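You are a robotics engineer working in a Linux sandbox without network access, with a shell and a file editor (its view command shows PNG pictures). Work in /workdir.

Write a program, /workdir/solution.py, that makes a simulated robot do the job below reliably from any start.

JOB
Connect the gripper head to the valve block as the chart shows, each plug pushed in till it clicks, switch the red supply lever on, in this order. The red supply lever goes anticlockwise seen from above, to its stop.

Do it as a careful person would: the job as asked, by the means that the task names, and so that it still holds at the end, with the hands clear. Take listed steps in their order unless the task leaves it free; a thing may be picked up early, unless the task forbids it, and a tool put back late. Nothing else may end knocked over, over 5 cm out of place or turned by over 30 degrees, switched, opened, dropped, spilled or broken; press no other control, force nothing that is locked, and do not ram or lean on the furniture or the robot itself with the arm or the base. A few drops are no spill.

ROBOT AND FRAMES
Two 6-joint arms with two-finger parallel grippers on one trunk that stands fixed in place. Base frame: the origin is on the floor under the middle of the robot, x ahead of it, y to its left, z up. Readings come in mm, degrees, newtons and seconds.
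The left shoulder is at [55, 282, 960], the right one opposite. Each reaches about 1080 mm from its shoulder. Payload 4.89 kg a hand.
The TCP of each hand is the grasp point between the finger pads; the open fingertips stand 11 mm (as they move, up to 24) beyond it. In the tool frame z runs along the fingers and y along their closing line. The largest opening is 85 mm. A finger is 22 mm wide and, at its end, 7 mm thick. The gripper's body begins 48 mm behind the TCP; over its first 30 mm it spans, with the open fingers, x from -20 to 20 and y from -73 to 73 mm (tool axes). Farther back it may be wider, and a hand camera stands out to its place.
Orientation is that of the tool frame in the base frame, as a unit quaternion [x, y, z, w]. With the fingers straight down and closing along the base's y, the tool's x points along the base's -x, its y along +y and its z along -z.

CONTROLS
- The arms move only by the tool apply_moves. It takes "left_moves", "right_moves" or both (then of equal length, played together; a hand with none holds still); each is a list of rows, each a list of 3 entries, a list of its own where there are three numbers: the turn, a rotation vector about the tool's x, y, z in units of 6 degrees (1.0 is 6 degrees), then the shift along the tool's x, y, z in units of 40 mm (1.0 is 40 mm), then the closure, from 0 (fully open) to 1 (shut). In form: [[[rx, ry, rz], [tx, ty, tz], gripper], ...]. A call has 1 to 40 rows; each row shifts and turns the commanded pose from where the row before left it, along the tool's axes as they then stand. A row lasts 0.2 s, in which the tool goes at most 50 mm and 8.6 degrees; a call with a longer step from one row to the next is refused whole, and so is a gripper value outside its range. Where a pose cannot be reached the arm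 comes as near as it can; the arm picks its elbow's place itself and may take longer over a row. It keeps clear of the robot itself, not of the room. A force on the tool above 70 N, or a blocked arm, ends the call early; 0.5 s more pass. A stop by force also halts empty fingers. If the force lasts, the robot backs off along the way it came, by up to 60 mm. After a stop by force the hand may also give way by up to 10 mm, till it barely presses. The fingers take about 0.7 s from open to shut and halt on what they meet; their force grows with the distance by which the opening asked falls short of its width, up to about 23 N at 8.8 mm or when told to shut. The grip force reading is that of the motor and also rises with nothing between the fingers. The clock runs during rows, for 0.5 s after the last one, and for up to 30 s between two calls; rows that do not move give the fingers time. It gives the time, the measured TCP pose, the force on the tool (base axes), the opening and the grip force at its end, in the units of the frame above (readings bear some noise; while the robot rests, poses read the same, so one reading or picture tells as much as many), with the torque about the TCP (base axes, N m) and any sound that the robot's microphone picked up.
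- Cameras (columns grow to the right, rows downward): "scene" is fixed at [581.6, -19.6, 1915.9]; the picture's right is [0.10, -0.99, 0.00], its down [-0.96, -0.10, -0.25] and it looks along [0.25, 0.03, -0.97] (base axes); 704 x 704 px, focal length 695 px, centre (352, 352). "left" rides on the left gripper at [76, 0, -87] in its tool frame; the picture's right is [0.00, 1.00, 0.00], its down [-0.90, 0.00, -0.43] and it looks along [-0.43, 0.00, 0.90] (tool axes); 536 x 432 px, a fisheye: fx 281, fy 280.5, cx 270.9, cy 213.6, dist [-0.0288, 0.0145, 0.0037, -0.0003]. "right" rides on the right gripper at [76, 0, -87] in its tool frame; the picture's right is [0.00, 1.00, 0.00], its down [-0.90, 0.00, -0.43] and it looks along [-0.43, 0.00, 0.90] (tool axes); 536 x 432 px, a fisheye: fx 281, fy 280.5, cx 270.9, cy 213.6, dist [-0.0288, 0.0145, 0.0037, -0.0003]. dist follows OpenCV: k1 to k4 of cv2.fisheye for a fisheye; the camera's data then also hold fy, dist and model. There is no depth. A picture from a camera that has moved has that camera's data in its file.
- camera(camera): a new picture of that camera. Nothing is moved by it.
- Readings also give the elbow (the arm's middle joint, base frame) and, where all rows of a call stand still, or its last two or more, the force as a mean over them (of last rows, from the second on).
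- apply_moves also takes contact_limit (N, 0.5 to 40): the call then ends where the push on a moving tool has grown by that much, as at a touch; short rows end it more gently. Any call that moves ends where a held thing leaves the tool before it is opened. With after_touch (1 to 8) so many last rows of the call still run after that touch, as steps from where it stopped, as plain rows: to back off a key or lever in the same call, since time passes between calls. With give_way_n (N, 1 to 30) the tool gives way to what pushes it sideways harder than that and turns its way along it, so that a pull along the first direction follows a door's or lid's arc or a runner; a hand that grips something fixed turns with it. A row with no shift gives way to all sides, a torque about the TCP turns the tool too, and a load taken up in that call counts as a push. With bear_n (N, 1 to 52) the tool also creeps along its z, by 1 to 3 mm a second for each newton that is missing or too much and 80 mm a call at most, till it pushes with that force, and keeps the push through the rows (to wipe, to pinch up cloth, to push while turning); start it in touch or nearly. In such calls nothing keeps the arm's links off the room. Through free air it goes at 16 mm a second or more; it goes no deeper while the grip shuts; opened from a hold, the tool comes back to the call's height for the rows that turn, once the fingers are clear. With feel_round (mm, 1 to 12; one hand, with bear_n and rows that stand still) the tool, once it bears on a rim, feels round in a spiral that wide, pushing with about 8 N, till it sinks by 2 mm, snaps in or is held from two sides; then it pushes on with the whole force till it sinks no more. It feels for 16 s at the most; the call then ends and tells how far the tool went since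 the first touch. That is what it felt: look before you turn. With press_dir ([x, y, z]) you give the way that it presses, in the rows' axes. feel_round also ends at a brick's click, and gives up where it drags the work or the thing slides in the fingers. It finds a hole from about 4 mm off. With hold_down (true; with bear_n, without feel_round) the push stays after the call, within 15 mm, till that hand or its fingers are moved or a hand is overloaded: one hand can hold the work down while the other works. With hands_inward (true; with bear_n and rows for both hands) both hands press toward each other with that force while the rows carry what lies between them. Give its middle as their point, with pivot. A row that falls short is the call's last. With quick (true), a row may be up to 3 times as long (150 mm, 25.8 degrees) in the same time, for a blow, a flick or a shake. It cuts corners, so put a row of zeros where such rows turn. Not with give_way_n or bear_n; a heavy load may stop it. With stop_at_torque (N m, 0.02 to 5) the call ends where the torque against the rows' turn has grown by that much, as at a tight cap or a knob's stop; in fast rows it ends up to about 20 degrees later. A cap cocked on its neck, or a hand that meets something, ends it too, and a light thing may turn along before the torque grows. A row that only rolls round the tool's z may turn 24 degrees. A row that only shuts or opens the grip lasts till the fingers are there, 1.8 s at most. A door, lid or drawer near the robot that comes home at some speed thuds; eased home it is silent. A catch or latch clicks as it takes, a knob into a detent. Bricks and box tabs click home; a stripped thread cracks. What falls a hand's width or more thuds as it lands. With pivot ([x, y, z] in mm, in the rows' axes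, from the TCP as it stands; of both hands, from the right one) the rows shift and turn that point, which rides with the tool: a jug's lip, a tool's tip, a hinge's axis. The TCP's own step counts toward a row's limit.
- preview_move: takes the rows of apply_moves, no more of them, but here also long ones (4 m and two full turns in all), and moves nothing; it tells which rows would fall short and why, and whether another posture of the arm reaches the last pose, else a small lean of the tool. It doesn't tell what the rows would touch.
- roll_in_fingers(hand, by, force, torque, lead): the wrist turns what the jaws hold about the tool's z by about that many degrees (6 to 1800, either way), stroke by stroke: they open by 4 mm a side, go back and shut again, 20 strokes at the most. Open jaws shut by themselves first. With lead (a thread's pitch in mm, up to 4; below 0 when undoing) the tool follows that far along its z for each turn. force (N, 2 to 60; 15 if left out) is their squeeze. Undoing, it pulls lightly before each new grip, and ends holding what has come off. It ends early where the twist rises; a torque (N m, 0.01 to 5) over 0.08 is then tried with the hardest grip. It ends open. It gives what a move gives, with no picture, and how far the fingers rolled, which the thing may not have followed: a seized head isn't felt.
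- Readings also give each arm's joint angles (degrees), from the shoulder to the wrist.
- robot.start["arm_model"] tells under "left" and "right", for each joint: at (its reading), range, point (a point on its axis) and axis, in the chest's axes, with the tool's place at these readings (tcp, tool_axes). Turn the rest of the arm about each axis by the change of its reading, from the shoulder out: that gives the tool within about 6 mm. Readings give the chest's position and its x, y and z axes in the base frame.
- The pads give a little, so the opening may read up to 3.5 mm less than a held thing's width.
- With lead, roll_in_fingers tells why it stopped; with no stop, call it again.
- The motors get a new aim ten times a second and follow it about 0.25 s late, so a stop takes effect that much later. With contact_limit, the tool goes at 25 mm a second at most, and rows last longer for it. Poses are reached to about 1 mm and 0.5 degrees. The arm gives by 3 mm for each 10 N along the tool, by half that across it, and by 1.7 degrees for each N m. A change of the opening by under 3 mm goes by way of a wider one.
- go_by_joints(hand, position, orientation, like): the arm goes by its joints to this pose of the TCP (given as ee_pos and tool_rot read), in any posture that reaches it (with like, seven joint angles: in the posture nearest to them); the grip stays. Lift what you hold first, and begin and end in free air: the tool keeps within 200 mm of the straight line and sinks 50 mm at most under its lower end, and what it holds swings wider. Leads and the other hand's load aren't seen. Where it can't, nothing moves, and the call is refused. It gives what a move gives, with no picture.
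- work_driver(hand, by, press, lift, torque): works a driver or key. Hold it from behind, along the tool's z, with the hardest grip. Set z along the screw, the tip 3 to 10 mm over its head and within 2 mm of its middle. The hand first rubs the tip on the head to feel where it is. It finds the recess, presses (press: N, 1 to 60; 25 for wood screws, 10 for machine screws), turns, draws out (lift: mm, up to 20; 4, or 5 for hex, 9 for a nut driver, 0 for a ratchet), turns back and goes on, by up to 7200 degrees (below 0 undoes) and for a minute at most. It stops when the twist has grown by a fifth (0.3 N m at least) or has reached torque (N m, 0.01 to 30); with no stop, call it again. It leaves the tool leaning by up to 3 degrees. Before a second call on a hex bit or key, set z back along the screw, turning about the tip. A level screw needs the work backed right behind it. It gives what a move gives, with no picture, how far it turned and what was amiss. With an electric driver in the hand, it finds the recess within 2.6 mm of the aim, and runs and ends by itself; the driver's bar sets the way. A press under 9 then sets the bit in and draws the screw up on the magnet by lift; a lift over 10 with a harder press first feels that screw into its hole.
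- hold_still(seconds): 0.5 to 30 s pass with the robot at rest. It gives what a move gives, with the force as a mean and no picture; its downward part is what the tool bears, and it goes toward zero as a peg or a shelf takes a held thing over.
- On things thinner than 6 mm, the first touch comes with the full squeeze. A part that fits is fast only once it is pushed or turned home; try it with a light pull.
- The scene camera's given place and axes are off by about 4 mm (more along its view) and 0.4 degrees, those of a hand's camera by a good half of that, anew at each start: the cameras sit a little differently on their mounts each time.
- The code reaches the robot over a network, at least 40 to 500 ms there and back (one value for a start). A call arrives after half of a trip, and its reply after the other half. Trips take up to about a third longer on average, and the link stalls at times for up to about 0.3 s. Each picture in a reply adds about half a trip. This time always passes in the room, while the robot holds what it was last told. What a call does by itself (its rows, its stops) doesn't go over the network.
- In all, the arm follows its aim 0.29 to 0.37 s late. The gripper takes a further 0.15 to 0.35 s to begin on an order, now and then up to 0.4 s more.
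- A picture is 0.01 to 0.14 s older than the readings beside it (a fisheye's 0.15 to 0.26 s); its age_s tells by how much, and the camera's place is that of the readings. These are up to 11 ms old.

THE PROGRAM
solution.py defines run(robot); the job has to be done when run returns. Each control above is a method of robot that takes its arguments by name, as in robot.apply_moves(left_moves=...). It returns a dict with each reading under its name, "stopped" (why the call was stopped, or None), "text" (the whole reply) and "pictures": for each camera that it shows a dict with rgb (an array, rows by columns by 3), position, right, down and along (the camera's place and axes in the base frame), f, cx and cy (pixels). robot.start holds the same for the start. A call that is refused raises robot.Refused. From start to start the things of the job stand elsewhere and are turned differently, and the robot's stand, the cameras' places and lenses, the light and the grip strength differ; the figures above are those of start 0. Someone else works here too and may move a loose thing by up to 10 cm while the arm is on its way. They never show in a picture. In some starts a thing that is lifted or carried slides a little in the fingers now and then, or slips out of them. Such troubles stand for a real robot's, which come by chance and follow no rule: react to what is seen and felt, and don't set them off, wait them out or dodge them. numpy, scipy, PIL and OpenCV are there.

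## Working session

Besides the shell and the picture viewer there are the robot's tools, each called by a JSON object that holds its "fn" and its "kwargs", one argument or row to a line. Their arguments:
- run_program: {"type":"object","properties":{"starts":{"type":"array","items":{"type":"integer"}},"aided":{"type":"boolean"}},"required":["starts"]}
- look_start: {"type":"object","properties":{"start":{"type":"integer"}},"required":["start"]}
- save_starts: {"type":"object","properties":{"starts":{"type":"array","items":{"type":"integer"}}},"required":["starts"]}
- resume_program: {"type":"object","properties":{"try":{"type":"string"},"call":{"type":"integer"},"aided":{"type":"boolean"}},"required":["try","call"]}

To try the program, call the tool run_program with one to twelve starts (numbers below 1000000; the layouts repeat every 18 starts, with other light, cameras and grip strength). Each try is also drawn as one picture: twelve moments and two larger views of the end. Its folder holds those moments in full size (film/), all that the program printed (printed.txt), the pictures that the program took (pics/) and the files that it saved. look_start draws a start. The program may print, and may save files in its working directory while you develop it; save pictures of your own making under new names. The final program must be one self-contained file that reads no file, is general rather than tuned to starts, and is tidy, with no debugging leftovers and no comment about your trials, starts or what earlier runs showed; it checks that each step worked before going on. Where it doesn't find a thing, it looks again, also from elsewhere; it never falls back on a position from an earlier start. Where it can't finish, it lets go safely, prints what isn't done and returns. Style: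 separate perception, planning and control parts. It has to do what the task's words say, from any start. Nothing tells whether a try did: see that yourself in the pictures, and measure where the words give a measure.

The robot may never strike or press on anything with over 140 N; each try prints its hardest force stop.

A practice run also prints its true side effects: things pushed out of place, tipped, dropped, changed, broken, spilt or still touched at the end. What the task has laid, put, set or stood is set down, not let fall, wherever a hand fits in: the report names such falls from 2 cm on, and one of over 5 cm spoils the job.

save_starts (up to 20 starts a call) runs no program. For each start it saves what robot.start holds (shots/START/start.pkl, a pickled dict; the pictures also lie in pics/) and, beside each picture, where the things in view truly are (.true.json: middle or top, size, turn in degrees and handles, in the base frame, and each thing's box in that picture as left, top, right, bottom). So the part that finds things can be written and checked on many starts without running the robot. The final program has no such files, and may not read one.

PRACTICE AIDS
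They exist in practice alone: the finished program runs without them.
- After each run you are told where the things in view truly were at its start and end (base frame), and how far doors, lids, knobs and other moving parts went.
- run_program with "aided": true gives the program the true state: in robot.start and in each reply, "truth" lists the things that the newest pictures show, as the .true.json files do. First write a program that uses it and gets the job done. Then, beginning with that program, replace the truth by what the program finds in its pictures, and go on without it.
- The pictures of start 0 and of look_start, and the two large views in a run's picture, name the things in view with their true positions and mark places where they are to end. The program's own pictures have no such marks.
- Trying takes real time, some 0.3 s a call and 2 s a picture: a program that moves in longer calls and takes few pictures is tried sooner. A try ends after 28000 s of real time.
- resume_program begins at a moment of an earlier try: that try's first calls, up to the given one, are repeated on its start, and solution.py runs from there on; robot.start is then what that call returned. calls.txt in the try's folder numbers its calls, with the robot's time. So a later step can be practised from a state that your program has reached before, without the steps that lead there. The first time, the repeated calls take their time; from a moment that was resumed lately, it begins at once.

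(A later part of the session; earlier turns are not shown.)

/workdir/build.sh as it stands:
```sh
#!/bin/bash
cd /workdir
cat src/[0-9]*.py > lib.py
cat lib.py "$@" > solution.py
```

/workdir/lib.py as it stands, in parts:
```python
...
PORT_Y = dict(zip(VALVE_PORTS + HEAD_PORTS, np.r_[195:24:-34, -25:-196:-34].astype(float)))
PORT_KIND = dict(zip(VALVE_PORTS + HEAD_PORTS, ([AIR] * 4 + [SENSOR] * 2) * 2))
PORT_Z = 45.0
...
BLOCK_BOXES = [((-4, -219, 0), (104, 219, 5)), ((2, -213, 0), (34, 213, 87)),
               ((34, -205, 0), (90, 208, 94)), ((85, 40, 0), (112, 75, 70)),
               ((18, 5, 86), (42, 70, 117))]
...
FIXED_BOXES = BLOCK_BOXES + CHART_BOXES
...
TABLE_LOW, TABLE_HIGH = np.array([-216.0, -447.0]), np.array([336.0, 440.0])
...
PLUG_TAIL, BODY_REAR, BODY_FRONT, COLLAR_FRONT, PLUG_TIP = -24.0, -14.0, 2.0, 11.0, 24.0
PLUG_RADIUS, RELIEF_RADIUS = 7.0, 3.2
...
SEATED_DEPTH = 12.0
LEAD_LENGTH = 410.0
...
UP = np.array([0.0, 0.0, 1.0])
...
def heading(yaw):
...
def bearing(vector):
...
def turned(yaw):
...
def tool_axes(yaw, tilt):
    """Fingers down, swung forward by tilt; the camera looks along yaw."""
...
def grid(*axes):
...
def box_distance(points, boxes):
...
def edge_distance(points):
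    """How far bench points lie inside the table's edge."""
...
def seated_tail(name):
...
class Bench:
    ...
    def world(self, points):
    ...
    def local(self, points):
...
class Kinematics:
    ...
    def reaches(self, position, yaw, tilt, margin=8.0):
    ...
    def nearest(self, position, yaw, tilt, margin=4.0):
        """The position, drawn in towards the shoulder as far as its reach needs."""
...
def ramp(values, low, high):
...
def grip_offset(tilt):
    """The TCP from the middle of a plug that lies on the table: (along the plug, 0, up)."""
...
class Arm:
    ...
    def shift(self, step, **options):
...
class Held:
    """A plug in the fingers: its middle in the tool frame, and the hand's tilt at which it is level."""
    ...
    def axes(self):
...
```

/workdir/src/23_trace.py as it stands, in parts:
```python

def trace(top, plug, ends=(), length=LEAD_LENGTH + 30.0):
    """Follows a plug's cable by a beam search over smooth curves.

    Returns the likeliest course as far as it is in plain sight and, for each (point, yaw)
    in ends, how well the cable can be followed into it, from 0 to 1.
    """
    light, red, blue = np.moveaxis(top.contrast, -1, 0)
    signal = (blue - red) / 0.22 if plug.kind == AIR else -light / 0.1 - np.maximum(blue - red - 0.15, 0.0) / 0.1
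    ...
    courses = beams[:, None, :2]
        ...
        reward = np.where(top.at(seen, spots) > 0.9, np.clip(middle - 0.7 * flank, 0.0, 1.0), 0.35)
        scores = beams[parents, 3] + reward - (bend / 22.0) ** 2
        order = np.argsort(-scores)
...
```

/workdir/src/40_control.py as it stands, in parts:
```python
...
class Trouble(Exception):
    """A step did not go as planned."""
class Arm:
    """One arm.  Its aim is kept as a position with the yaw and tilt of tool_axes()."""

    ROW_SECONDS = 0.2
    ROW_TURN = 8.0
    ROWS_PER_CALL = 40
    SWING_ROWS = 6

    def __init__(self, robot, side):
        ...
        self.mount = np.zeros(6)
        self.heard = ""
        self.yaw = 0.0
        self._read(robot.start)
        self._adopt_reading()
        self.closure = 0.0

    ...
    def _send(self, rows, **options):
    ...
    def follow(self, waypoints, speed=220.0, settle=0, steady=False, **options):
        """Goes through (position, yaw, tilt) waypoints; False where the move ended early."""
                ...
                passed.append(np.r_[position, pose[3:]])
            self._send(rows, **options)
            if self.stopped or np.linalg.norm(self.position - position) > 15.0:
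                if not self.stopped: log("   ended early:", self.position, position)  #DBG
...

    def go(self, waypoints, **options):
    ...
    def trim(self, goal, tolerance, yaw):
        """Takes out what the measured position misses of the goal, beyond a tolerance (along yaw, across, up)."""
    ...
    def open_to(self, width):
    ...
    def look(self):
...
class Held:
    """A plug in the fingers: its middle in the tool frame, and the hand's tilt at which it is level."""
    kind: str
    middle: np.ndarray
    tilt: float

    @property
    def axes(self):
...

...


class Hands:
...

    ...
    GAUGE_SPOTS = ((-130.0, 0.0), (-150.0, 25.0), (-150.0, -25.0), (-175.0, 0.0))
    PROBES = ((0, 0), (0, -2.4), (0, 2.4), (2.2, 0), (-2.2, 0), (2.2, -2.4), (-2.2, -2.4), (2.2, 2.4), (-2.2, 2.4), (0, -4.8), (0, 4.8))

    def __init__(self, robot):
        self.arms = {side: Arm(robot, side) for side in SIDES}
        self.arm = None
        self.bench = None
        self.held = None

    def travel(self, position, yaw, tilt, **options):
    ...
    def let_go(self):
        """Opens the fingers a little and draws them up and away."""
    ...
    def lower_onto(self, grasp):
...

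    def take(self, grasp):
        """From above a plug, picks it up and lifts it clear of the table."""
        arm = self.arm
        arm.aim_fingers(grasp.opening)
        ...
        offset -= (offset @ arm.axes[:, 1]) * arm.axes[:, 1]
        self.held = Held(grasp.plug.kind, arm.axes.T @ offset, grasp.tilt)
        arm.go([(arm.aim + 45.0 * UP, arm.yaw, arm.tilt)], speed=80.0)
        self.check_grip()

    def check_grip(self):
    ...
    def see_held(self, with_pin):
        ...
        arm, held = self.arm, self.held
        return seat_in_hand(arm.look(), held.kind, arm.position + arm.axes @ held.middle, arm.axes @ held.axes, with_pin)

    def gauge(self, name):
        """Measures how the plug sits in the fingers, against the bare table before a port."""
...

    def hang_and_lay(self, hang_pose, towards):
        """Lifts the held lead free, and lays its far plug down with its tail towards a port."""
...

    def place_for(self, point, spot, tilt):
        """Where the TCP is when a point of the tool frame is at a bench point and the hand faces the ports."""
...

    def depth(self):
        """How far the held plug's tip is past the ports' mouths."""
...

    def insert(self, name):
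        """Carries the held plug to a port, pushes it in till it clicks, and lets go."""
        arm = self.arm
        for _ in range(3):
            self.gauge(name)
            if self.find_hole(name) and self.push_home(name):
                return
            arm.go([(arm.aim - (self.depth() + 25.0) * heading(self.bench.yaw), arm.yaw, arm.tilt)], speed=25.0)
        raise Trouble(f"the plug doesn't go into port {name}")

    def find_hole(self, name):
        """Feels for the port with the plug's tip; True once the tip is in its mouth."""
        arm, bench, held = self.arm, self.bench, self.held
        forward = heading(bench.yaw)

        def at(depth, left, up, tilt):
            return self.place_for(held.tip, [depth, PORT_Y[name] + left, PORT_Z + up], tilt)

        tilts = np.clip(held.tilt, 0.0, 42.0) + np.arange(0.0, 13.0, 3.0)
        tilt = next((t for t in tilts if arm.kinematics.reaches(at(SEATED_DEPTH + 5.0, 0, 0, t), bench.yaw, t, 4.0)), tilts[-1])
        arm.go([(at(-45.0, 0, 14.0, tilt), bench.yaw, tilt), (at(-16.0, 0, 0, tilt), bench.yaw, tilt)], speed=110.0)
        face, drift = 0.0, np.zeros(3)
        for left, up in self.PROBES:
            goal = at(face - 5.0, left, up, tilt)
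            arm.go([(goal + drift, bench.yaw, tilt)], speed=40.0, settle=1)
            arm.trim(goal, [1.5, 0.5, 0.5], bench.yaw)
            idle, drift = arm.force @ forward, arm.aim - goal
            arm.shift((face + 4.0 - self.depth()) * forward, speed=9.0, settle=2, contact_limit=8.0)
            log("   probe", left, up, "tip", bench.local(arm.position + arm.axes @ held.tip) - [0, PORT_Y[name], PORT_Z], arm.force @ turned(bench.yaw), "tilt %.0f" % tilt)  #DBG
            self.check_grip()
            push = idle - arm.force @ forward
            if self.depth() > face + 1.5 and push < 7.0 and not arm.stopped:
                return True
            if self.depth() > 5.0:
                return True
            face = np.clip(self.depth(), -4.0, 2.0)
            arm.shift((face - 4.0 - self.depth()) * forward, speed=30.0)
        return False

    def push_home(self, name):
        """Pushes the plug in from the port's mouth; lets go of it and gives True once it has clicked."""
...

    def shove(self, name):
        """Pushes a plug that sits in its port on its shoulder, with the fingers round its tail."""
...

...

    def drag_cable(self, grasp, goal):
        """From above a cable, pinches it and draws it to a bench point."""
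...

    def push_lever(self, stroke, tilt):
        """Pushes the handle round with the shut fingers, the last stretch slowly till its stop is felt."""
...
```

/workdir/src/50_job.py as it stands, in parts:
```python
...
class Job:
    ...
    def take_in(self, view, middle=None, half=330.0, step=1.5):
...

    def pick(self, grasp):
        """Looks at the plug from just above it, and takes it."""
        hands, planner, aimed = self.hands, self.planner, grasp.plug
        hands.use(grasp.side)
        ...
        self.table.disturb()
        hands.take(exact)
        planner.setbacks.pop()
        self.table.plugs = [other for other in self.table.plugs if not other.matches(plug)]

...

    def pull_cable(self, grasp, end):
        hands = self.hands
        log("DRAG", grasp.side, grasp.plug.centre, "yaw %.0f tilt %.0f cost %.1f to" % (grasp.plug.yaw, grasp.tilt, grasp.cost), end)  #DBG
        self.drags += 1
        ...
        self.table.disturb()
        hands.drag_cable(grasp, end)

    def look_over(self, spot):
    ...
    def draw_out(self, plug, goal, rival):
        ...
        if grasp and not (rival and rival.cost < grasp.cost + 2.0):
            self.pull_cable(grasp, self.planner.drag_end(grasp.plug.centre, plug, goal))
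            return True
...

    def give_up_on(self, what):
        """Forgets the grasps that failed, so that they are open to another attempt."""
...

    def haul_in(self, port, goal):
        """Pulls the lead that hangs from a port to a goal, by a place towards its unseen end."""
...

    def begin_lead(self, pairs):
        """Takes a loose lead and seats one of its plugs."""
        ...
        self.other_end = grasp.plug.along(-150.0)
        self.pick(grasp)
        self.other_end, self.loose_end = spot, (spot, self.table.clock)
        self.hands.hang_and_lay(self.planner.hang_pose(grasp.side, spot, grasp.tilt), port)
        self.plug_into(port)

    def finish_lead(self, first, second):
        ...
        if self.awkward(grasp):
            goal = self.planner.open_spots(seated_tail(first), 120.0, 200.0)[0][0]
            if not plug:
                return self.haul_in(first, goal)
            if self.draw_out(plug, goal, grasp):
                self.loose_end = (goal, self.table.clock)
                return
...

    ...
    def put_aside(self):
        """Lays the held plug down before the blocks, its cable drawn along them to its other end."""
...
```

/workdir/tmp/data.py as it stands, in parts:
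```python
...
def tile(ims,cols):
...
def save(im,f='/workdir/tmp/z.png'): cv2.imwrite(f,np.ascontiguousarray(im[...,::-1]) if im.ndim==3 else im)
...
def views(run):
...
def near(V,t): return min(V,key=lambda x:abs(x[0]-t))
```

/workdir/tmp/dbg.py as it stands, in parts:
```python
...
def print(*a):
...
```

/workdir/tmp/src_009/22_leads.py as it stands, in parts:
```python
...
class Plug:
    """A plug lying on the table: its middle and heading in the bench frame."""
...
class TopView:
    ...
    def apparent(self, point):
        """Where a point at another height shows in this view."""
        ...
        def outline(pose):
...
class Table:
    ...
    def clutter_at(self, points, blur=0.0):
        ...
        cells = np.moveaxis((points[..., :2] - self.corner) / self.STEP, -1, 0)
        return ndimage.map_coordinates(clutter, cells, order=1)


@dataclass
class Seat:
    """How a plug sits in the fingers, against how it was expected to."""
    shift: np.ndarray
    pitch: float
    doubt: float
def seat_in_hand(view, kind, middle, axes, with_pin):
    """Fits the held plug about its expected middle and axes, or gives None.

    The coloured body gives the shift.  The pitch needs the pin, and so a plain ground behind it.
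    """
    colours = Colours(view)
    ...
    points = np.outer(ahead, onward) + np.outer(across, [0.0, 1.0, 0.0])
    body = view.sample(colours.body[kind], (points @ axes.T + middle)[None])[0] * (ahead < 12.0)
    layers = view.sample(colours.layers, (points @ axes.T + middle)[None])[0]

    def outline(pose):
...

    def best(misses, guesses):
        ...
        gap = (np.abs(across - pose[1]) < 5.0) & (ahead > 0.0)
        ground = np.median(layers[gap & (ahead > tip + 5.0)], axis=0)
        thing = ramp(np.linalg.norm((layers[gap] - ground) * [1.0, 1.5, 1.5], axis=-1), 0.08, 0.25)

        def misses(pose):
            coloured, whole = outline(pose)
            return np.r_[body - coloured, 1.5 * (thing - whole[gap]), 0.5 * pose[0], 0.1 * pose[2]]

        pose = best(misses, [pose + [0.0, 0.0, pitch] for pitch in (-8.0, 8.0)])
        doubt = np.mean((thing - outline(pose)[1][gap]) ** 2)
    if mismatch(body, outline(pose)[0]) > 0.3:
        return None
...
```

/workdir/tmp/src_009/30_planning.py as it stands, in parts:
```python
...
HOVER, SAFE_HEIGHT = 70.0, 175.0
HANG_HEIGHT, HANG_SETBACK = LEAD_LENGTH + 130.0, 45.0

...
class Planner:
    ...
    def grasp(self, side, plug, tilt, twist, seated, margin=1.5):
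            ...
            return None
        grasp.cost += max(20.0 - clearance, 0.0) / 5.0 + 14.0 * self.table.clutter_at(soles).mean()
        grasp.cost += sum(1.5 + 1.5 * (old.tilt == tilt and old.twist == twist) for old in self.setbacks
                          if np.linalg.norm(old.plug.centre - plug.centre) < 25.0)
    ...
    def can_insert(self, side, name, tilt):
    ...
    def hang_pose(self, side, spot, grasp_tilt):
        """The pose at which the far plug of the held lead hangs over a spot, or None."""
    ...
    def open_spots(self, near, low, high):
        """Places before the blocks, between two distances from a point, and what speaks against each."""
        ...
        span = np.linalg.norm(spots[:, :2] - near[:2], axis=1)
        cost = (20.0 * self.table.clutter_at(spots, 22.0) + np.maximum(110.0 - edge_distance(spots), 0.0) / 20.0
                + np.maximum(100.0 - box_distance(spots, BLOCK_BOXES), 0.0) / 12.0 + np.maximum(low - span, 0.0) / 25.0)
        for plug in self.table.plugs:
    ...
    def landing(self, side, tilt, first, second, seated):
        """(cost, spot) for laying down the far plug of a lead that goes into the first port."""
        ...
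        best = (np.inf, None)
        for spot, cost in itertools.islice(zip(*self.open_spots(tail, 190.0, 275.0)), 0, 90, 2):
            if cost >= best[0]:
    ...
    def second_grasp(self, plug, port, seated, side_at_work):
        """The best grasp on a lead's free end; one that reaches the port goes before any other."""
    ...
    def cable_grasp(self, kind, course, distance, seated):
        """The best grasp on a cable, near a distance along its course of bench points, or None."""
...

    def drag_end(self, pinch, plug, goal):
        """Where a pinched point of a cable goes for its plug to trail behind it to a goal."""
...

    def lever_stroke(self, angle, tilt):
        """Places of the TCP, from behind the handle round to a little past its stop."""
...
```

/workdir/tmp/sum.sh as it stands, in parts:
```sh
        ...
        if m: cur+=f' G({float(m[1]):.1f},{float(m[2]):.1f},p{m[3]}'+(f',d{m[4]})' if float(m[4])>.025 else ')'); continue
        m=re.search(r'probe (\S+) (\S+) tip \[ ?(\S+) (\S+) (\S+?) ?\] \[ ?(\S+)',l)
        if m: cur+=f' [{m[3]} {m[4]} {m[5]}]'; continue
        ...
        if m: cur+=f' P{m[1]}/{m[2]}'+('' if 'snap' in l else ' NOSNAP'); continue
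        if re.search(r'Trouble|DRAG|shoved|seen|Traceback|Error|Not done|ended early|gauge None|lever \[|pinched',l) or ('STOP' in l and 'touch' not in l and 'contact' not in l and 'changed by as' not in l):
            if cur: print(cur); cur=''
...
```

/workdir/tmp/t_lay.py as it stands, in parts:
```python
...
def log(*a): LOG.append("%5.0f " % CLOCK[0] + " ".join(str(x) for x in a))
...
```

{"fn": "run_program", "kwargs": {
  "starts": [4]
}}

```text
start 4: the program ran to its end; ended at 736 s after 226 calls; force stops 0; side effects: none; picture: runs/016_start4/film.png
truly, at the start (base frame, mm): blue air line middle [674.0, 371.0, 733.0]; air coupling middle [828.0, 376.0, 737.0], turned -93.0 degrees; air coupling middle [756.0, 348.0, 737.0], turned -93.0 degrees; blue air line middle [706.0, 283.0, 733.0]; air coupling middle [852.0, 330.0, 737.0], turned -77.0 degrees; air coupling middle [791.0, 284.0, 737.0], turned -77.0 degrees; blue air line middle [825.0, 352.0, 735.0]; air coupling middle [948.0, 272.0, 737.0], turned -116.0 degrees; air coupling middle [871.0, 275.0, 737.0], turned -116.0 degrees; blue air line middle [733.0, -331.0, 733.0]; air coupling middle [814.0, -304.0, 737.0], turned -84.0 degrees; air coupling middle [887.0, -328.0, 737.0], turned -84.0 degrees; grey sensor lead middle [831.0, -270.0, 735.0]; sensor plug middle [909.0, -270.0, 737.0], turned -92.0 degrees; sensor plug middle [978.0, -305.0, 737.0], turned -92.0 degrees; grey sensor lead middle [847.0, -377.0, 733.0]
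truly, at the end (base frame, mm): blue air line middle [674.0, 364.0, 733.0]; air coupling middle [828.0, 376.0, 737.0], turned -93.0 degrees; air coupling middle [755.0, 338.0, 737.0], turned -88.0 degrees; blue air line middle [615.0, 165.0, 733.0]; air coupling middle [701.0, -9.0, 739.0], turned 32.0 degrees; air coupling middle [681.0, 328.0, 739.0], turned 140.0 degrees; blue air line middle [696.0, 76.0, 736.0]; air coupling middle [656.0, -47.0, 739.0], turned -16.0 degrees; air coupling middle [618.0, 135.0, 737.0], turned -145.0 degrees; blue air line middle [599.0, -214.0, 728.0]; air coupling middle [673.0, -339.0, 737.0], turned 56.0 degrees; air coupling middle [703.0, -69.0, 737.0], turned 147.0 degrees; grey sensor lead middle [650.0, -29.0, 740.0]; sensor plug middle [684.0, -140.0, 738.0], turned 10.0 degrees; sensor plug middle [716.0, -38.0, 738.0], turned 140.0 degrees; grey sensor lead middle [847.0, -377.0, 733.0]
```

```bash
cd /workdir && grep -E "LAY|STOP|early" runs/016_start4/log.txt | cut -c1-120
```

```text
   92 LAY left air line B 0.1 110.0 [-40. -80.] 101 [-53. -71.] 124
  119 LAY left air line B 0.2 110.0 [-75. -43.] 118 [-84. -42.] 121
  151 LAY left air line B 0.1 60.0 [ -9. -45.] 99 [-20. -40.] 105
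  182 LAY left air line B 0.2 60.0 [-12. -24.] 104 [-21. -22.] 103
  209 LAY left air line B 0.15 90.0 [-90. -54.] 122 [-100.  -54.] 128
  216    STOP stopped in row 6 (left hand): the force on the tool changed by as much as was asked; the commanded pose no
  263 LAY right sensor lead 6 0.1 110.0 [-22. 115.] 99 [-22. 102.] -78
  291 LAY right sensor lead 6 0.2 110.0 [-16.  37.] -85 [-21.  67.] -86
  324 LAY right sensor lead 6 0.1 60.0 [-22. 141.] -88 [-23. 143.] -86
  356 LAY right sensor lead 6 0.2 60.0 [-11.  37.] -87 [-23. 138.] -87
  384 LAY right sensor lead 6 0.15 90.0 [-19. 177.] -89 [-18. 178.] -88
  391    STOP stopped in row 6 (right hand): the force on the tool changed by as much as was asked; the commanded pose n
  434 LAY right air line D 0.1 110.0 [-19.  54.] -76 [-37.  83.] -73
  460 LAY right air line D 0.2 110.0 [-26.  41.] -74 [-36.  58.] -73
  491 LAY right air line D 0.1 60.0 [-28.  53.] -73 [-41.  73.] -74
  521 LAY right air line D 0.2 60.0 [-25.  41.] -74 [-34.  56.] -70
  550 LAY right air line D 0.15 90.0 [-28.  42.] -75 [-37.  57.] -73
  559    STOP stopped in row 6 (right hand): the force on the tool changed by as much as was asked; the commanded pose n
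  608 LAY left air line 4 0.1 110.0 [ 47. -12.] -5 [ 47. -13.] -7
  636 LAY left air line 4 0.2 110.0 [-25. -26.] 80 [-22. -27.] 76
  667 LAY left air line 4 0.1 60.0 [-11. -23.] 2 [-21. -34.] 76
  698 LAY left air line 4 0.2 60.0 [-22. -28.] 82 [-22. -36.] 50
  726 LAY left air line 4 0.15 90.0 [-25. -20.] 80 [-26. -32.] 83
  733    STOP stopped in row 6 (left hand): the force on the tool changed by as much as was asked; the commanded pose no
```

```bash
cd /workdir/tmp && cat > gv.py <<'E'
from data import *
import re
out=[]
for r in sorted(glob.glob('/workdir/runs/013_start*')+glob.glob('/workdir/runs/009_start*')):
    run=r.split('/')[-1]; b,V=views(run); last=0
    for l in open(r+'/log.txt'):
        m=re.match(r' *(\d+) +gauge .*float64\((\S+)\), np.float\d+\(([\d.]+)',l)
        if m:
            t=float(m[1]); first=t-last>8; last=t
            if first and float(m[3])>0.025: out.append((run,t,m[2],m[3],near(V,t)[3]))
print(len(out)); ims=[]
for run,t,p,d,v in out[:24]:
    im=cv2.resize(np.ascontiguousarray(v.rgb[::-1,::-1][85:215,235:295]),None,fx=2.6,fy=2.6,interpolation=cv2.INTER_CUBIC)
    cv2.putText(im,'%s %.0f'%(run.split('t')[-1],t),(2,14),0,.5,(255,255,0),1); cv2.putText(im,'p%s d%s'%(p,d),(2,330),0,.5,(255,255,0),1); ims.append(im)
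save(tile(ims,8))
E
python3 gv.py; grep -c gauge ../runs/013*/log.txt
```

```text
34
../runs/013_start11/log.txt:24
../runs/013_start4/log.txt:16
../runs/013_start5/log.txt:20
../runs/013_start6/log.txt:24
../runs/013_start8/log.txt:27
../runs/013_start9/log.txt:26
```

View /workdir/tmp/z.png

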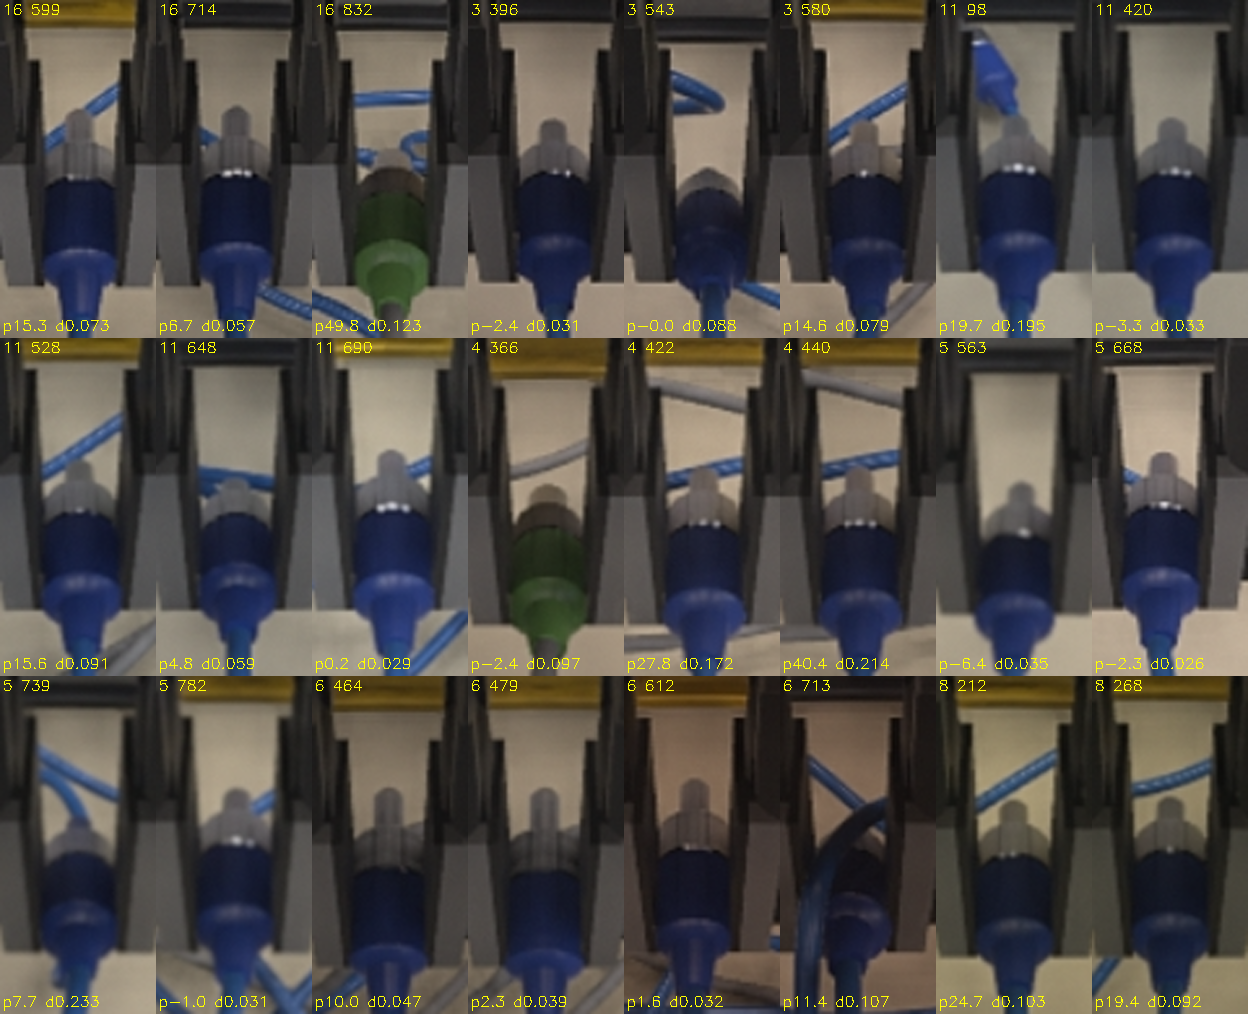

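```bash
cd /workdir && python3 - <<'E'
def sub(f,a,b):
    s=open('src/'+f).read(); assert s.count(a)==1,(f,a,s.count(a)); open('src/'+f,'w').write(s.replace(a,b))
sub('22_leads.py','''    The coloured body gives the shift.  The pitch needs the pin, and so a plain ground behind it.
''','''    The coloured body gives the shift.  The pitch needs the pin, with the table or air lines behind it.
''')
sub('22_leads.py','''    body = view.sample(colours.body[kind], (points @ axes.T + middle)[None])[0] * (ahead < 12.0)
    layers = view.sample(colours.layers, (points @ axes.T + middle)[None])[0]
''','''
    def sample(image):
        return view.sample(image, (points @ axes.T + middle)[None])[0]

    body, layers = sample(colours.body[kind]) * (ahead < 12.0), sample(colours.layers)
''')
sub('22_leads.py','''        ground = np.median(layers[gap & (ahead > tip + 5.0)], axis=0)
        thing = ramp(np.linalg.norm((layers[gap] - ground) * [1.0, 1.5, 1.5], axis=-1), 0.08, 0.25)

        def misses(pose):
            coloured, whole = outline(pose)
            return np.r_[body - coloured, 1.5 * (thing - whole[gap]), 0.5 * pose[0], 0.1 * pose[2]]

        pose = best(misses, [pose + [0.0, 0.0, pitch] for pitch in (-8.0, 8.0)])
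        doubt = np.mean((thing - outline(pose)[1][gap]) ** 2)
''','''        blue = ramp(colours.blueness, 0.4, 0.6)
        line, halo = (sample(mask) * (ahead > pose[0] + 10.0) for mask in (blue, cv2.dilate(blue, np.ones((5, 5)))))
        bare = gap & (ahead > tip) & (halo < 0.1)
        ground = np.median(layers[bare & (layers[:, 0] >= np.median(layers[bare, 0]))], axis=0) if bare.any() else np.zeros(3)
        thing = ramp(np.linalg.norm((layers - ground) * [1.0, 1.5, 1.5], axis=-1), 0.1, 0.27) * (1.0 - line)
        weight = (1.0 - halo + line)[gap]

        def misses(pose):
            coloured, whole = outline(pose)
            return np.r_[body - coloured, 1.5 * weight * (thing - whole)[gap], 0.5 * pose[0], 0.1 * pose[2]]

        pose = best(misses, [pose + [0.0, 0.0, pitch] for pitch in (-8.0, 8.0)])
        doubt = np.mean((weight * (thing - outline(pose)[1])[gap]) ** 2)
''')
E
./build.sh tmp/dbg.py; cd tmp; cat > gt.py <<'E'
from data import *
import re
show=len(sys.argv)>1; allr=[]
for r in sorted(glob.glob('/workdir/runs/013_start*')+glob.glob('/workdir/runs/009_start*')):
    run=r.split('/')[-1]; b,V=views(run); groups=[]; cur=None
    for l in open(r+'/log.txt'):
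        m=re.search(r'(LEAD|END) +(\w) .*tilt (\d+)',l)
        if m: cur=[m[2],float(m[3]),[]]; groups.append(cur)
        if 'probe' in l: cur=None
        m=re.match(r' *(\d+) +gauge .*float64\((\S+)\), np.float\d+\(([\d.]+)',l)
        if m and cur: cur[2].append((float(m[1]),float(m[2]),float(m[3])))
    for port,tilt,G in groups:
        if not G: continue
        H=Held(PORT_KIND[port],-tool_axes(0,tilt).T@grip_offset(tilt),tilt); res=[]
        for t,p,d in G:
            v=near(V,t)[3]; pos,ax=v.tool
            s=seat_in_hand(v,H.kind,pos+ax@H.middle,ax@H.axes,True)
            res.append((p,d,s.pitch,s.doubt) if s else (p,d,99,9))
        allr.append((run,port,tilt,np.array(res)))
first=np.array([r[3][0] for r in allr]); print('n',len(first),'first doubt<.025 old',(first[:,1]<.025).sum(),'new',(first[:,3]<.025).sum(), 'new<.035',(first[:,3]<.035).sum())
ok=first[:,1]<.025; print('clean diff',np.mean(first[ok,2]-first[ok,0]),np.std(first[ok,2]-first[ok,0]))
for run,port,tilt,res in allr:
    if len(res)>1 and (res[:,3].max()>.03 or np.ptp(res[:,2])>3): print(run[4:],port,tilt,' '.join('%.0f/%.0f'%(x[2],x[3]*1000) for x in res))
E
python3 gt.py
```

```text
n 94 first doubt<.025 old 64 new 86 new<.035 88
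clean diff 0.16456081072986461 0.46483414830752173
start16 6 20.0 -2/6 -0/33 2/37 -3/21
start3 4 30.0 -0/8 4/57 -1/3
start3 C 10.0 -1/10 -0/7 13/77 -2/129
start11 2 10.0 -4/18 -2/50 -1/64 -2/61
start4 E 20.0 -3/96 -3/78 -3/3
start4 B 10.0 1/96 -1/5 -1/13 2/27
start5 1 10.0 -10/40 -8/15
start5 4 10.0 -2/11 -2/16 -2/4 13/51
start8 A 10.0 -1/7 9/46 -1/21 0/83
start8 6 10.0 -4/89 -4/87 -3/10
start8 E 10.0 -0/48 -1/42 -2/4
start9 E 10.0 -1/48 -1/39 -2/5
start9 B 10.0 2/4 2/34 3/8 4/160
start9 A 10.0 -2/4 1/28 -1/38 -3/89
```

```bash
cd /workdir && python3 - <<'E'
def sub(f,a,b):
    s=open('src/'+f).read(); assert s.count(a)==1,(f,a,s.count(a)); open('src/'+f,'w').write(s.replace(a,b))
def between(f,a,b,new):
    s=open('src/'+f).read(); assert s.count(a)==1 and s.count(b)==1,(f,a,b,s.count(a),s.count(b))
    open('src/'+f,'w').write(s[:s.index(a)]+new+s[s.index(b):])

# ---- perception
sub('22_leads.py','''        return ndimage.map_coordinates(clutter, cells, order=1)
''','''        return ndimage.map_coordinates(clutter, cells, order=1)

    def crowding(self, plug):
        """How much of the ground beside and ahead of a plug's pin is taken up by other things."""
        around = grid(np.arange(12.0, 47.0, 2.0), np.arange(-20.0, 21.0, 2.0), [0.0]).reshape(-1, 3)
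        around = around[(around[:, 0] > PLUG_TIP + 8.0) | (np.abs(around[:, 1]) > 11.0)]
        return self.clutter_at(plug.centre + around @ turned(plug.yaw).T).mean()
''')
sub('23_trace.py','def trace(top, plug, ends=(), length=LEAD_LENGTH + 30.0):','def trace(top, plug, ends=(), length=LEAD_LENGTH + 30.0, over_edge=False):')
sub('23_trace.py','''from 0 to 1.
''','''from 0 to 1.  With over_edge,
    the cable is free to end by leaving the table.
''')
sub('23_trace.py','''        scores = beams[parents, 3]''','''        reward[over_edge & (edge_distance(spots) < 5.0)] = 0.9
        scores = beams[parents, 3]''')

# ---- planning
sub('30_planning.py','LEAD_LENGTH + 130.0, 45.0','LEAD_LENGTH + 130.0, 65.0')
sub('30_planning.py','''14.0 * self.table.clutter_at(soles).mean()
''','''14.0 * self.table.clutter_at(soles).mean() + 10.0 * self.table.crowding(plug)
''')
sub('30_planning.py','np.maximum(110.0 - edge_distance(spots), 0.0) / 20.0\n','np.maximum(110.0 - edge_distance(spots), 0.0) / 20.0 + (-65.0 - spots[:, 0]) / 150.0\n')
sub('30_planning.py','self.open_spots(tail, 190.0, 275.0)','self.open_spots(tail, 200.0, 325.0)')
between('30_planning.py','    def drag_end(','    def lever_stroke(','''    def drag_way(self, pinch, plug, goal):
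        """The way of a pinched place of a cable, for its plug to trail behind it to a goal."""
        end = goal + heading(bearing(goal - plug.centre)) * np.linalg.norm(pinch - plug.centre)
        end[:2] = np.clip(end[:2], TABLE_LOW + 75.0, TABLE_HIGH - 75.0)
        if abs(end[1]) < 280.0:
            end[0] = min(end[0], -90.0)
        lift = (60.0 if box_distance(np.linspace(pinch, end, 20), BLOCK_BOXES).min() > 70.0 else 170.0) * UP
        return [pinch + lift, 0.3 * pinch + 0.7 * end + lift, end + 70.0 * UP, end + 12.0 * UP]

    def haul_way(self, pinch, port):
        """The way of a pinched place of a port's cable that brings its end up from over the table's edge."""
        tail = seated_tail(port)
        slack = np.linalg.norm(pinch - tail)
        end = np.array([-90.0, tail[1] + np.copysign(0.75 * slack, tail[1]), PLUG_RADIUS])
        return [pinch + 50.0 * UP, tail + [20.0, 0.0, max(0.9 * slack, 110.0)], end + 90.0 * UP, end + 12.0 * UP]

''')

# ---- control
sub('40_control.py','''        self.heard = ""
        self.yaw = 0.0
''','''        self.heard = ""
        self.guard = {}
        self.yaw = 0.0
''')
sub('40_control.py','            self._send(rows, **options)\n','            self._send(rows, **{**self.guard, **options})\n')
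sub('40_control.py','''    """One arm.  Its aim is kept as a position with the yaw and tilt of tool_axes()."""
''','''    """One arm.  Its aim is kept as a position with the yaw and tilt of tool_axes().

    The options in guard go with every move that doesn't set them itself.
    """
''')
between('40_control.py','    PROBES = (','    def __init__(self, robot):\n        self.arms','''    PROBES = tuple(itertools.product((0.0, -2.2, 2.2), (0.0, -2.4, 2.4, -4.8, 4.8)))

''')
sub('40_control.py','''        self.held = None
        self.arm.open_to(max(''','''        self.held, self.arm.guard = None, {}
        self.arm.open_to(max(''')
sub('40_control.py','''    def take(self, grasp):
        """From above a plug, picks it up and lifts it clear of the table."""
''','''    def take(self, grasp, gently):
        """From above a plug, picks it up.  Gently: till it is let go, any tug on it ends a move."""
''')
sub('40_control.py','''        arm.go([(arm.aim + 45.0 * UP, arm.yaw, arm.tilt)], speed=80.0)
''','''        arm.guard = {"contact_limit": 8.0} if gently else {}
        arm.go([(arm.aim + 45.0 * UP, arm.yaw, arm.tilt)], speed=80.0)
''')
between('40_control.py','    def hang_and_lay(','    def place_for(','''    def lift_free(self, yaw, tilt):
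        """Raises the held lead where it lay, till it hangs clear of the table."""
        arm, bench = self.arm, self.bench
        origin = bench.local(arm.aim)
        high = arm.kinematics.nearest(bench.world([min(origin[0], 120.0), np.clip(origin[1], -330.0, 330.0), HANG_HEIGHT]), yaw, 35.0, 10.0)
        lean = next(t for t in (tilt, tilt + 10.0, 35.0) if t >= 35.0 or arm.kinematics.reaches(high, yaw, t))
        arm.go([(np.r_[arm.aim[:2], bench.table_z + SAFE_HEIGHT], arm.yaw, arm.tilt), (high, yaw, lean)], speed=140.0, steady=True)

    def lay(self, hang_pose, towards):
        """Lays the hanging plug down, on an arc towards a port that keeps the cable from buckling."""
        arm, bench = self.arm, self.bench
        position, yaw, tilt = hang_pose
        start, end = bench.local(position) * [1.0, 1.0, 0.0], np.array([-55.0, PORT_Y[towards], 0.0])
        way, span = heading(bearing(end - start)), min(np.linalg.norm(end - start), 280.0)
        arc = [(bench.world(start + along * way + (20.0 + np.sqrt((LEAD_LENGTH + 20.0 - 0.22 * along) ** 2 - along ** 2)) * UP), yaw, tilt)
               for along in np.linspace(0.0, 0.93 * span, 7)]
        arm.go([hang_pose, (arc[0][0] + 10.0 * UP, yaw, tilt)], speed=120.0, steady=True, settle=15)
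        arm.go(arc + [(bench.world(start + span * way + 220.0 * UP), yaw, 0.0)], speed=60.0, steady=True, settle=2)

''')
between('40_control.py','    def insert(self, name):','    def shove(self','''    def insert(self, name):
        """Carries the held plug to a port, pushes it in till it clicks, and lets go."""
        arm = self.arm
        for _ in range(3):
            self.gauge(name)
            if self.feel_in(name):
                return
            arm.go([(arm.aim - (self.depth() + 25.0) * heading(self.bench.yaw), arm.yaw, arm.tilt)], speed=25.0)
        raise Trouble(f"the plug doesn't go into port {name}")

    def feel_in(self, name):
        """Feels for the port with the plug's tip, and pushes it home; True once it has clicked.

        The camera can't tell how far along its line of sight the tip is.  A tip that meets
        the face later than expected is nearer to the camera, so higher, and is aimed lower.
        """
        arm, bench, held = self.arm, self.bench, self.held
        forward = heading(bench.yaw)

        def at(depth, left, up, tilt):
            return self.place_for(held.tip, [depth, PORT_Y[name] + left, PORT_Z + up], tilt)

        tilts = np.clip(held.tilt, 0.0, 42.0) + np.arange(0.0, 13.0, 3.0)
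        tilt = next((t for t in tilts if arm.kinematics.reaches(at(SEATED_DEPTH + 5.0, 0, 0, t), bench.yaw, t, 4.0)), tilts[-1])
        arm.go([(at(-45.0, 0, 14.0, tilt), bench.yaw, tilt), (at(-16.0, 0, 0, tilt), bench.yaw, tilt)], speed=110.0)
        probes, face, drift = list(self.PROBES), 0.0, np.zeros(3)
        for _ in range(9):
            left, up = min(probes, key=lambda probe: np.hypot(1.25 * probe[0], probe[1] + 0.8 * face))
            probes.remove((left, up))
            goal = at(face - 6.0, left, up, tilt)
            arm.go([(goal + drift, bench.yaw, tilt)], speed=40.0, settle=1)
            arm.trim(goal, [1.5, 0.5, 0.5], bench.yaw)
            drift = arm.aim - goal
            arm.shift((face + 4.0 - self.depth()) * forward, speed=9.0, settle=2, contact_limit=8.0)
            log("   probe", left, up, "tip", bench.local(arm.position + arm.axes @ held.tip) - [0, PORT_Y[name], PORT_Z], arm.force @ turned(bench.yaw), "tilt %.0f" % tilt)  #DBG
            self.check_grip()
            if self.depth() > face + 2.0 and self.push_home(name, face):
                return True
            face = np.clip(self.depth(), -6.0, 5.5)
            arm.shift((face - 4.0 - self.depth()) * forward, speed=30.0)
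        return False

    def push_home(self, name, face):
        """Pushes the plug in from the port's mouth; lets go of it and gives True once it has clicked."""
        arm, bench, held = self.arm, self.bench, self.held
        goal = self.place_for(held.middle, [face + SEATED_DEPTH + 4.5 - PLUG_TIP, PORT_Y[name], PORT_Z - 0.8 * face], arm.tilt)
        step = (goal - arm.position) @ turned(bench.yaw) * [1.0, 0.0, 0.7]
        arm.heard = ""
        if arm.shift(turned(bench.yaw) @ step, speed=8.0, settle=2, contact_limit=24.0) and "snap" not in arm.heard:
            log("   further from %.1f" % self.depth(), arm.force @ turned(bench.yaw))  #DBG
            arm.shift(3.0 * heading(bench.yaw), speed=8.0, settle=2, contact_limit=12.0)
        log("   pushed depth %.1f" % self.depth(), arm.force @ turned(bench.yaw), arm.heard)  #DBG
        clicked = "snap" in arm.heard
        if not clicked:
            seat = self.see_held(with_pin=False)
            log("   seen", seat and seat.shift, self.depth())  #DBG
            if not seat or self.depth() + seat.shift[0] < face + 6.0:
                return False
        arm.guard = {}
        arm.follow([(arm.position - 1.0 * heading(bench.yaw), arm.yaw, arm.tilt)], speed=30.0)
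        if not clicked:
            self.held = None
            arm.open_to(24.0)
            self.shove(name)
        self.let_go()
        return True

''')
between('40_control.py','    def drag_cable(','    def push_lever(','''    def put_back(self, grasp):
        """Lays the held plug down where it was taken from."""
        arm = self.arm
        arm.follow([(grasp.position + height * UP, grasp.yaw, grasp.tilt) for height in (45.0, 1.0)], speed=25.0, contact_limit=8.0)
        self.let_go()

    def drag_cable(self, grasp, way):
        """From above a cable, pinches it and draws it through bench points, as far as it comes freely."""
        arm, bench = self.arm, self.bench
        self.lower_onto(grasp)
        arm.shift(-4.0 * UP, speed=6.0, contact_limit=2.5)
        arm.open_to(0.0)
        log("   pinched", arm.width, arm.force)  #DBG
        if arm.width < 1.2:
            raise Trouble("the fingers missed the cable")
        start, offset = arm.aim, arm.aim - bench.world(grasp.plug.centre)
        if not arm.follow([(bench.world(spot) + offset, arm.yaw, arm.tilt) for spot in way], speed=25.0, contact_limit=7.0):
            passed = np.linspace(start, np.r_[arm.aim[:2], start[2]], 11)[:9]
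            end = [start, *passed[box_distance(bench.local(passed), FIXED_BOXES) > 80.0]][-1]
            arm.follow([(spot, arm.yaw, arm.tilt) for spot in (np.r_[end[:2], arm.aim[2]], end + 18.0 * UP)], speed=25.0, contact_limit=7.0)
        self.let_go()

''')

# ---- job
sub('50_job.py','''    def pick(self, grasp):
        """Looks at the plug from just above it, and takes it."""
''','''    def pick(self, grasp, wary=False):
        """Looks at the plug from just above it, and takes it; if wary, gently where cables lie close by."""
''')
sub('50_job.py','''        hands.take(exact)
''','''        log("   crowding %.2f" % self.table.crowding(plug))  #DBG
        hands.take(exact, gently=wary and self.table.crowding(plug) > 0.06)
''')
sub('50_job.py','    def pull_cable(self, grasp, end):','    def pull_cable(self, grasp, way):')
sub('50_job.py','grasp.cost), end)  #DBG','grasp.cost), way[-1])  #DBG')
sub('50_job.py','hands.drag_cable(grasp, end)','hands.drag_cable(grasp, way)')
sub('50_job.py','self.planner.drag_end(','self.planner.drag_way(')
between('50_job.py','    def haul_in(','    def begin_lead(','''    def haul_in(self, port):
        """Pulls in the lead that hangs from a port, by a place towards its unseen end."""
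        top = self.look_over(seated_tail(port) - [90.0, 0.0, 0.0])
        start = Plug(PORT_KIND[port], top.apparent(seated_tail(port)) - [PLUG_TAIL, 0.0, 0.0], 0.0)
        course = trace(top, start, length=LEAD_LENGTH - 90.0, over_edge=True)[0]
        grasp = self.planner.cable_grasp(start.kind, course, LEAD_LENGTH - 130.0, self.seated)
        if not grasp:
            self.give_up_on(f"the free end of the lead in port {port}")
        self.pull_cable(grasp, self.planner.haul_way(grasp.plug.centre, port))

    def lay_out(self, grasp, first, second, spot):
        """Lays the held lead's far plug down, and does it over till it lies easy to take."""
        hands, planner, since = self.hands, self.planner, self.table.clock
        pose = planner.hang_pose(grasp.side, spot, grasp.tilt)
        hands.lift_free(*pose[1:])
        for limit in (3.0, 4.5, 6.0, 8.0, np.inf):
            self.other_end, self.loose_end = spot, (spot, since)
            hands.lay(pose, first)
            found = self.take_in(hands.arm.look())[1]
            plug = min((plug for plug in found if plug.kind == grasp.plug.kind and plug.since > since),
                       key=lambda plug: np.linalg.norm(plug.centre - spot), default=None)
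            onward = plug and planner.second_grasp(plug, second, self.seated, grasp.side)
            log("   laid", spot, plug and (plug.centre - spot, round(plug.yaw)), onward and round(onward.cost, 1))  #DBG
            if onward and onward.cost < limit and edge_distance(plug.centre) > 45.0 and planner.can_insert(onward.side, second, onward.tilt):
                self.other_end, self.loose_end = plug.centre, (plug.centre, since)
                return
            better = planner.landing(grasp.side, grasp.tilt, first, second, self.seated)[1]
            if limit < np.inf:
                hands.arm.go([pose], speed=120.0, steady=True)
                spot = spot if better is None else better
                pose = planner.hang_pose(grasp.side, spot, grasp.tilt)

''')
sub('50_job.py','''        self.other_end, self.loose_end = spot, (spot, self.table.clock)
        self.hands.hang_and_lay(self.planner.hang_pose(grasp.side, spot, grasp.tilt), port)
''','''        self.lay_out(grasp, port, next(other for pair in pairs if port in pair for other in pair if other != port), spot)
''')
sub('50_job.py','''            goal = self.planner.open_spots(seated_tail(first), 120.0, 200.0)[0][0]
            if not plug:
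                return self.haul_in(first, goal)
''','''            if not plug:
                return self.haul_in(first)
            goal = self.planner.open_spots(seated_tail(first), 150.0, 260.0)[0][0]
''')
sub('50_job.py','''        self.pick(grasp)
        self.loose_end = (np.array([-70.0''','''        self.pick(grasp, wary=True)
        self.loose_end = (np.array([-70.0''')
E
sed -n '/    def recover/,/def check_ports/p' src/50_job.py
```

```text
    def recover(self):
        """Empties the hand and takes it away from the work."""
        hands = self.hands
        try:
            if hands.held and hands.arm.holding:
                self.put_aside()
        except Trouble as trouble:
            print("Trouble:", trouble)
        if hands.arm and hands.bench:
            hands.let_go()

    def check_ports(self):
```

```bash
cd /workdir && python3 - <<'E'
def sub(f,a,b):
    s=open('src/'+f).read(); assert s.count(a)==1,(f,a,s.count(a)); open('src/'+f,'w').write(s.replace(a,b))
sub('50_job.py','''            if hands.held and hands.arm.holding:
                self.put_aside()
''','''            if hands.held and hands.arm.holding and hands.arm.guard and hands.arm.stopped:
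                self.planner.setbacks.append(hands.held.source)
                self.loose_end = (hands.held.source.plug.centre, self.table.clock)
                hands.put_back()
            elif hands.held and hands.arm.holding:
                self.put_aside()
''')
sub('40_control.py','''    def put_back(self, grasp):
        """Lays the held plug down where it was taken from."""
        arm = self.arm
''','''    def put_back(self):
        """Lays the held plug down where it was taken from."""
        arm, grasp = self.arm, self.held.source
''')
sub('40_control.py','''    kind: str
    middle: np.ndarray
    tilt: float

''','''    source: Grasp
    middle: np.ndarray
    tilt: float

''')
sub('40_control.py','Held(grasp.plug.kind, arm','Held(grasp, arm')
sub('40_control.py','seat_in_hand(arm.look(), held.kind,','seat_in_hand(arm.look(), held.source.plug.kind,')
E
python3 - <<'E'
s=open('/workdir/tmp/sum.sh').read()
s=s.replace("        m=re.search(r'probe","""        m=re.search(r'laid \\[ ?(\\S+) (\\S+).*?\\] (.*)',l)
        if m: cur+=' lay'+re.sub(r'[() ]|, 0\\. ?\\]|\\.\\d?(?=[, ])|\\[','',m[3].replace(') ','/')); continue
        m=re.search(r'crowding (\\S+)',l)
        if m: cur+=f' cr{m[1]}'*(float(m[1])>.03); continue
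        if 'further' in l: cur+=' +'; continue
        m=re.search(r'probe""",1).replace("|lever \\[|pinched","|pinched")
open('/workdir/tmp/sum.sh','w').write(s)
E
./build.sh tmp/dbg.py; python3 -c "import solution"
```

```text
(no output)
```

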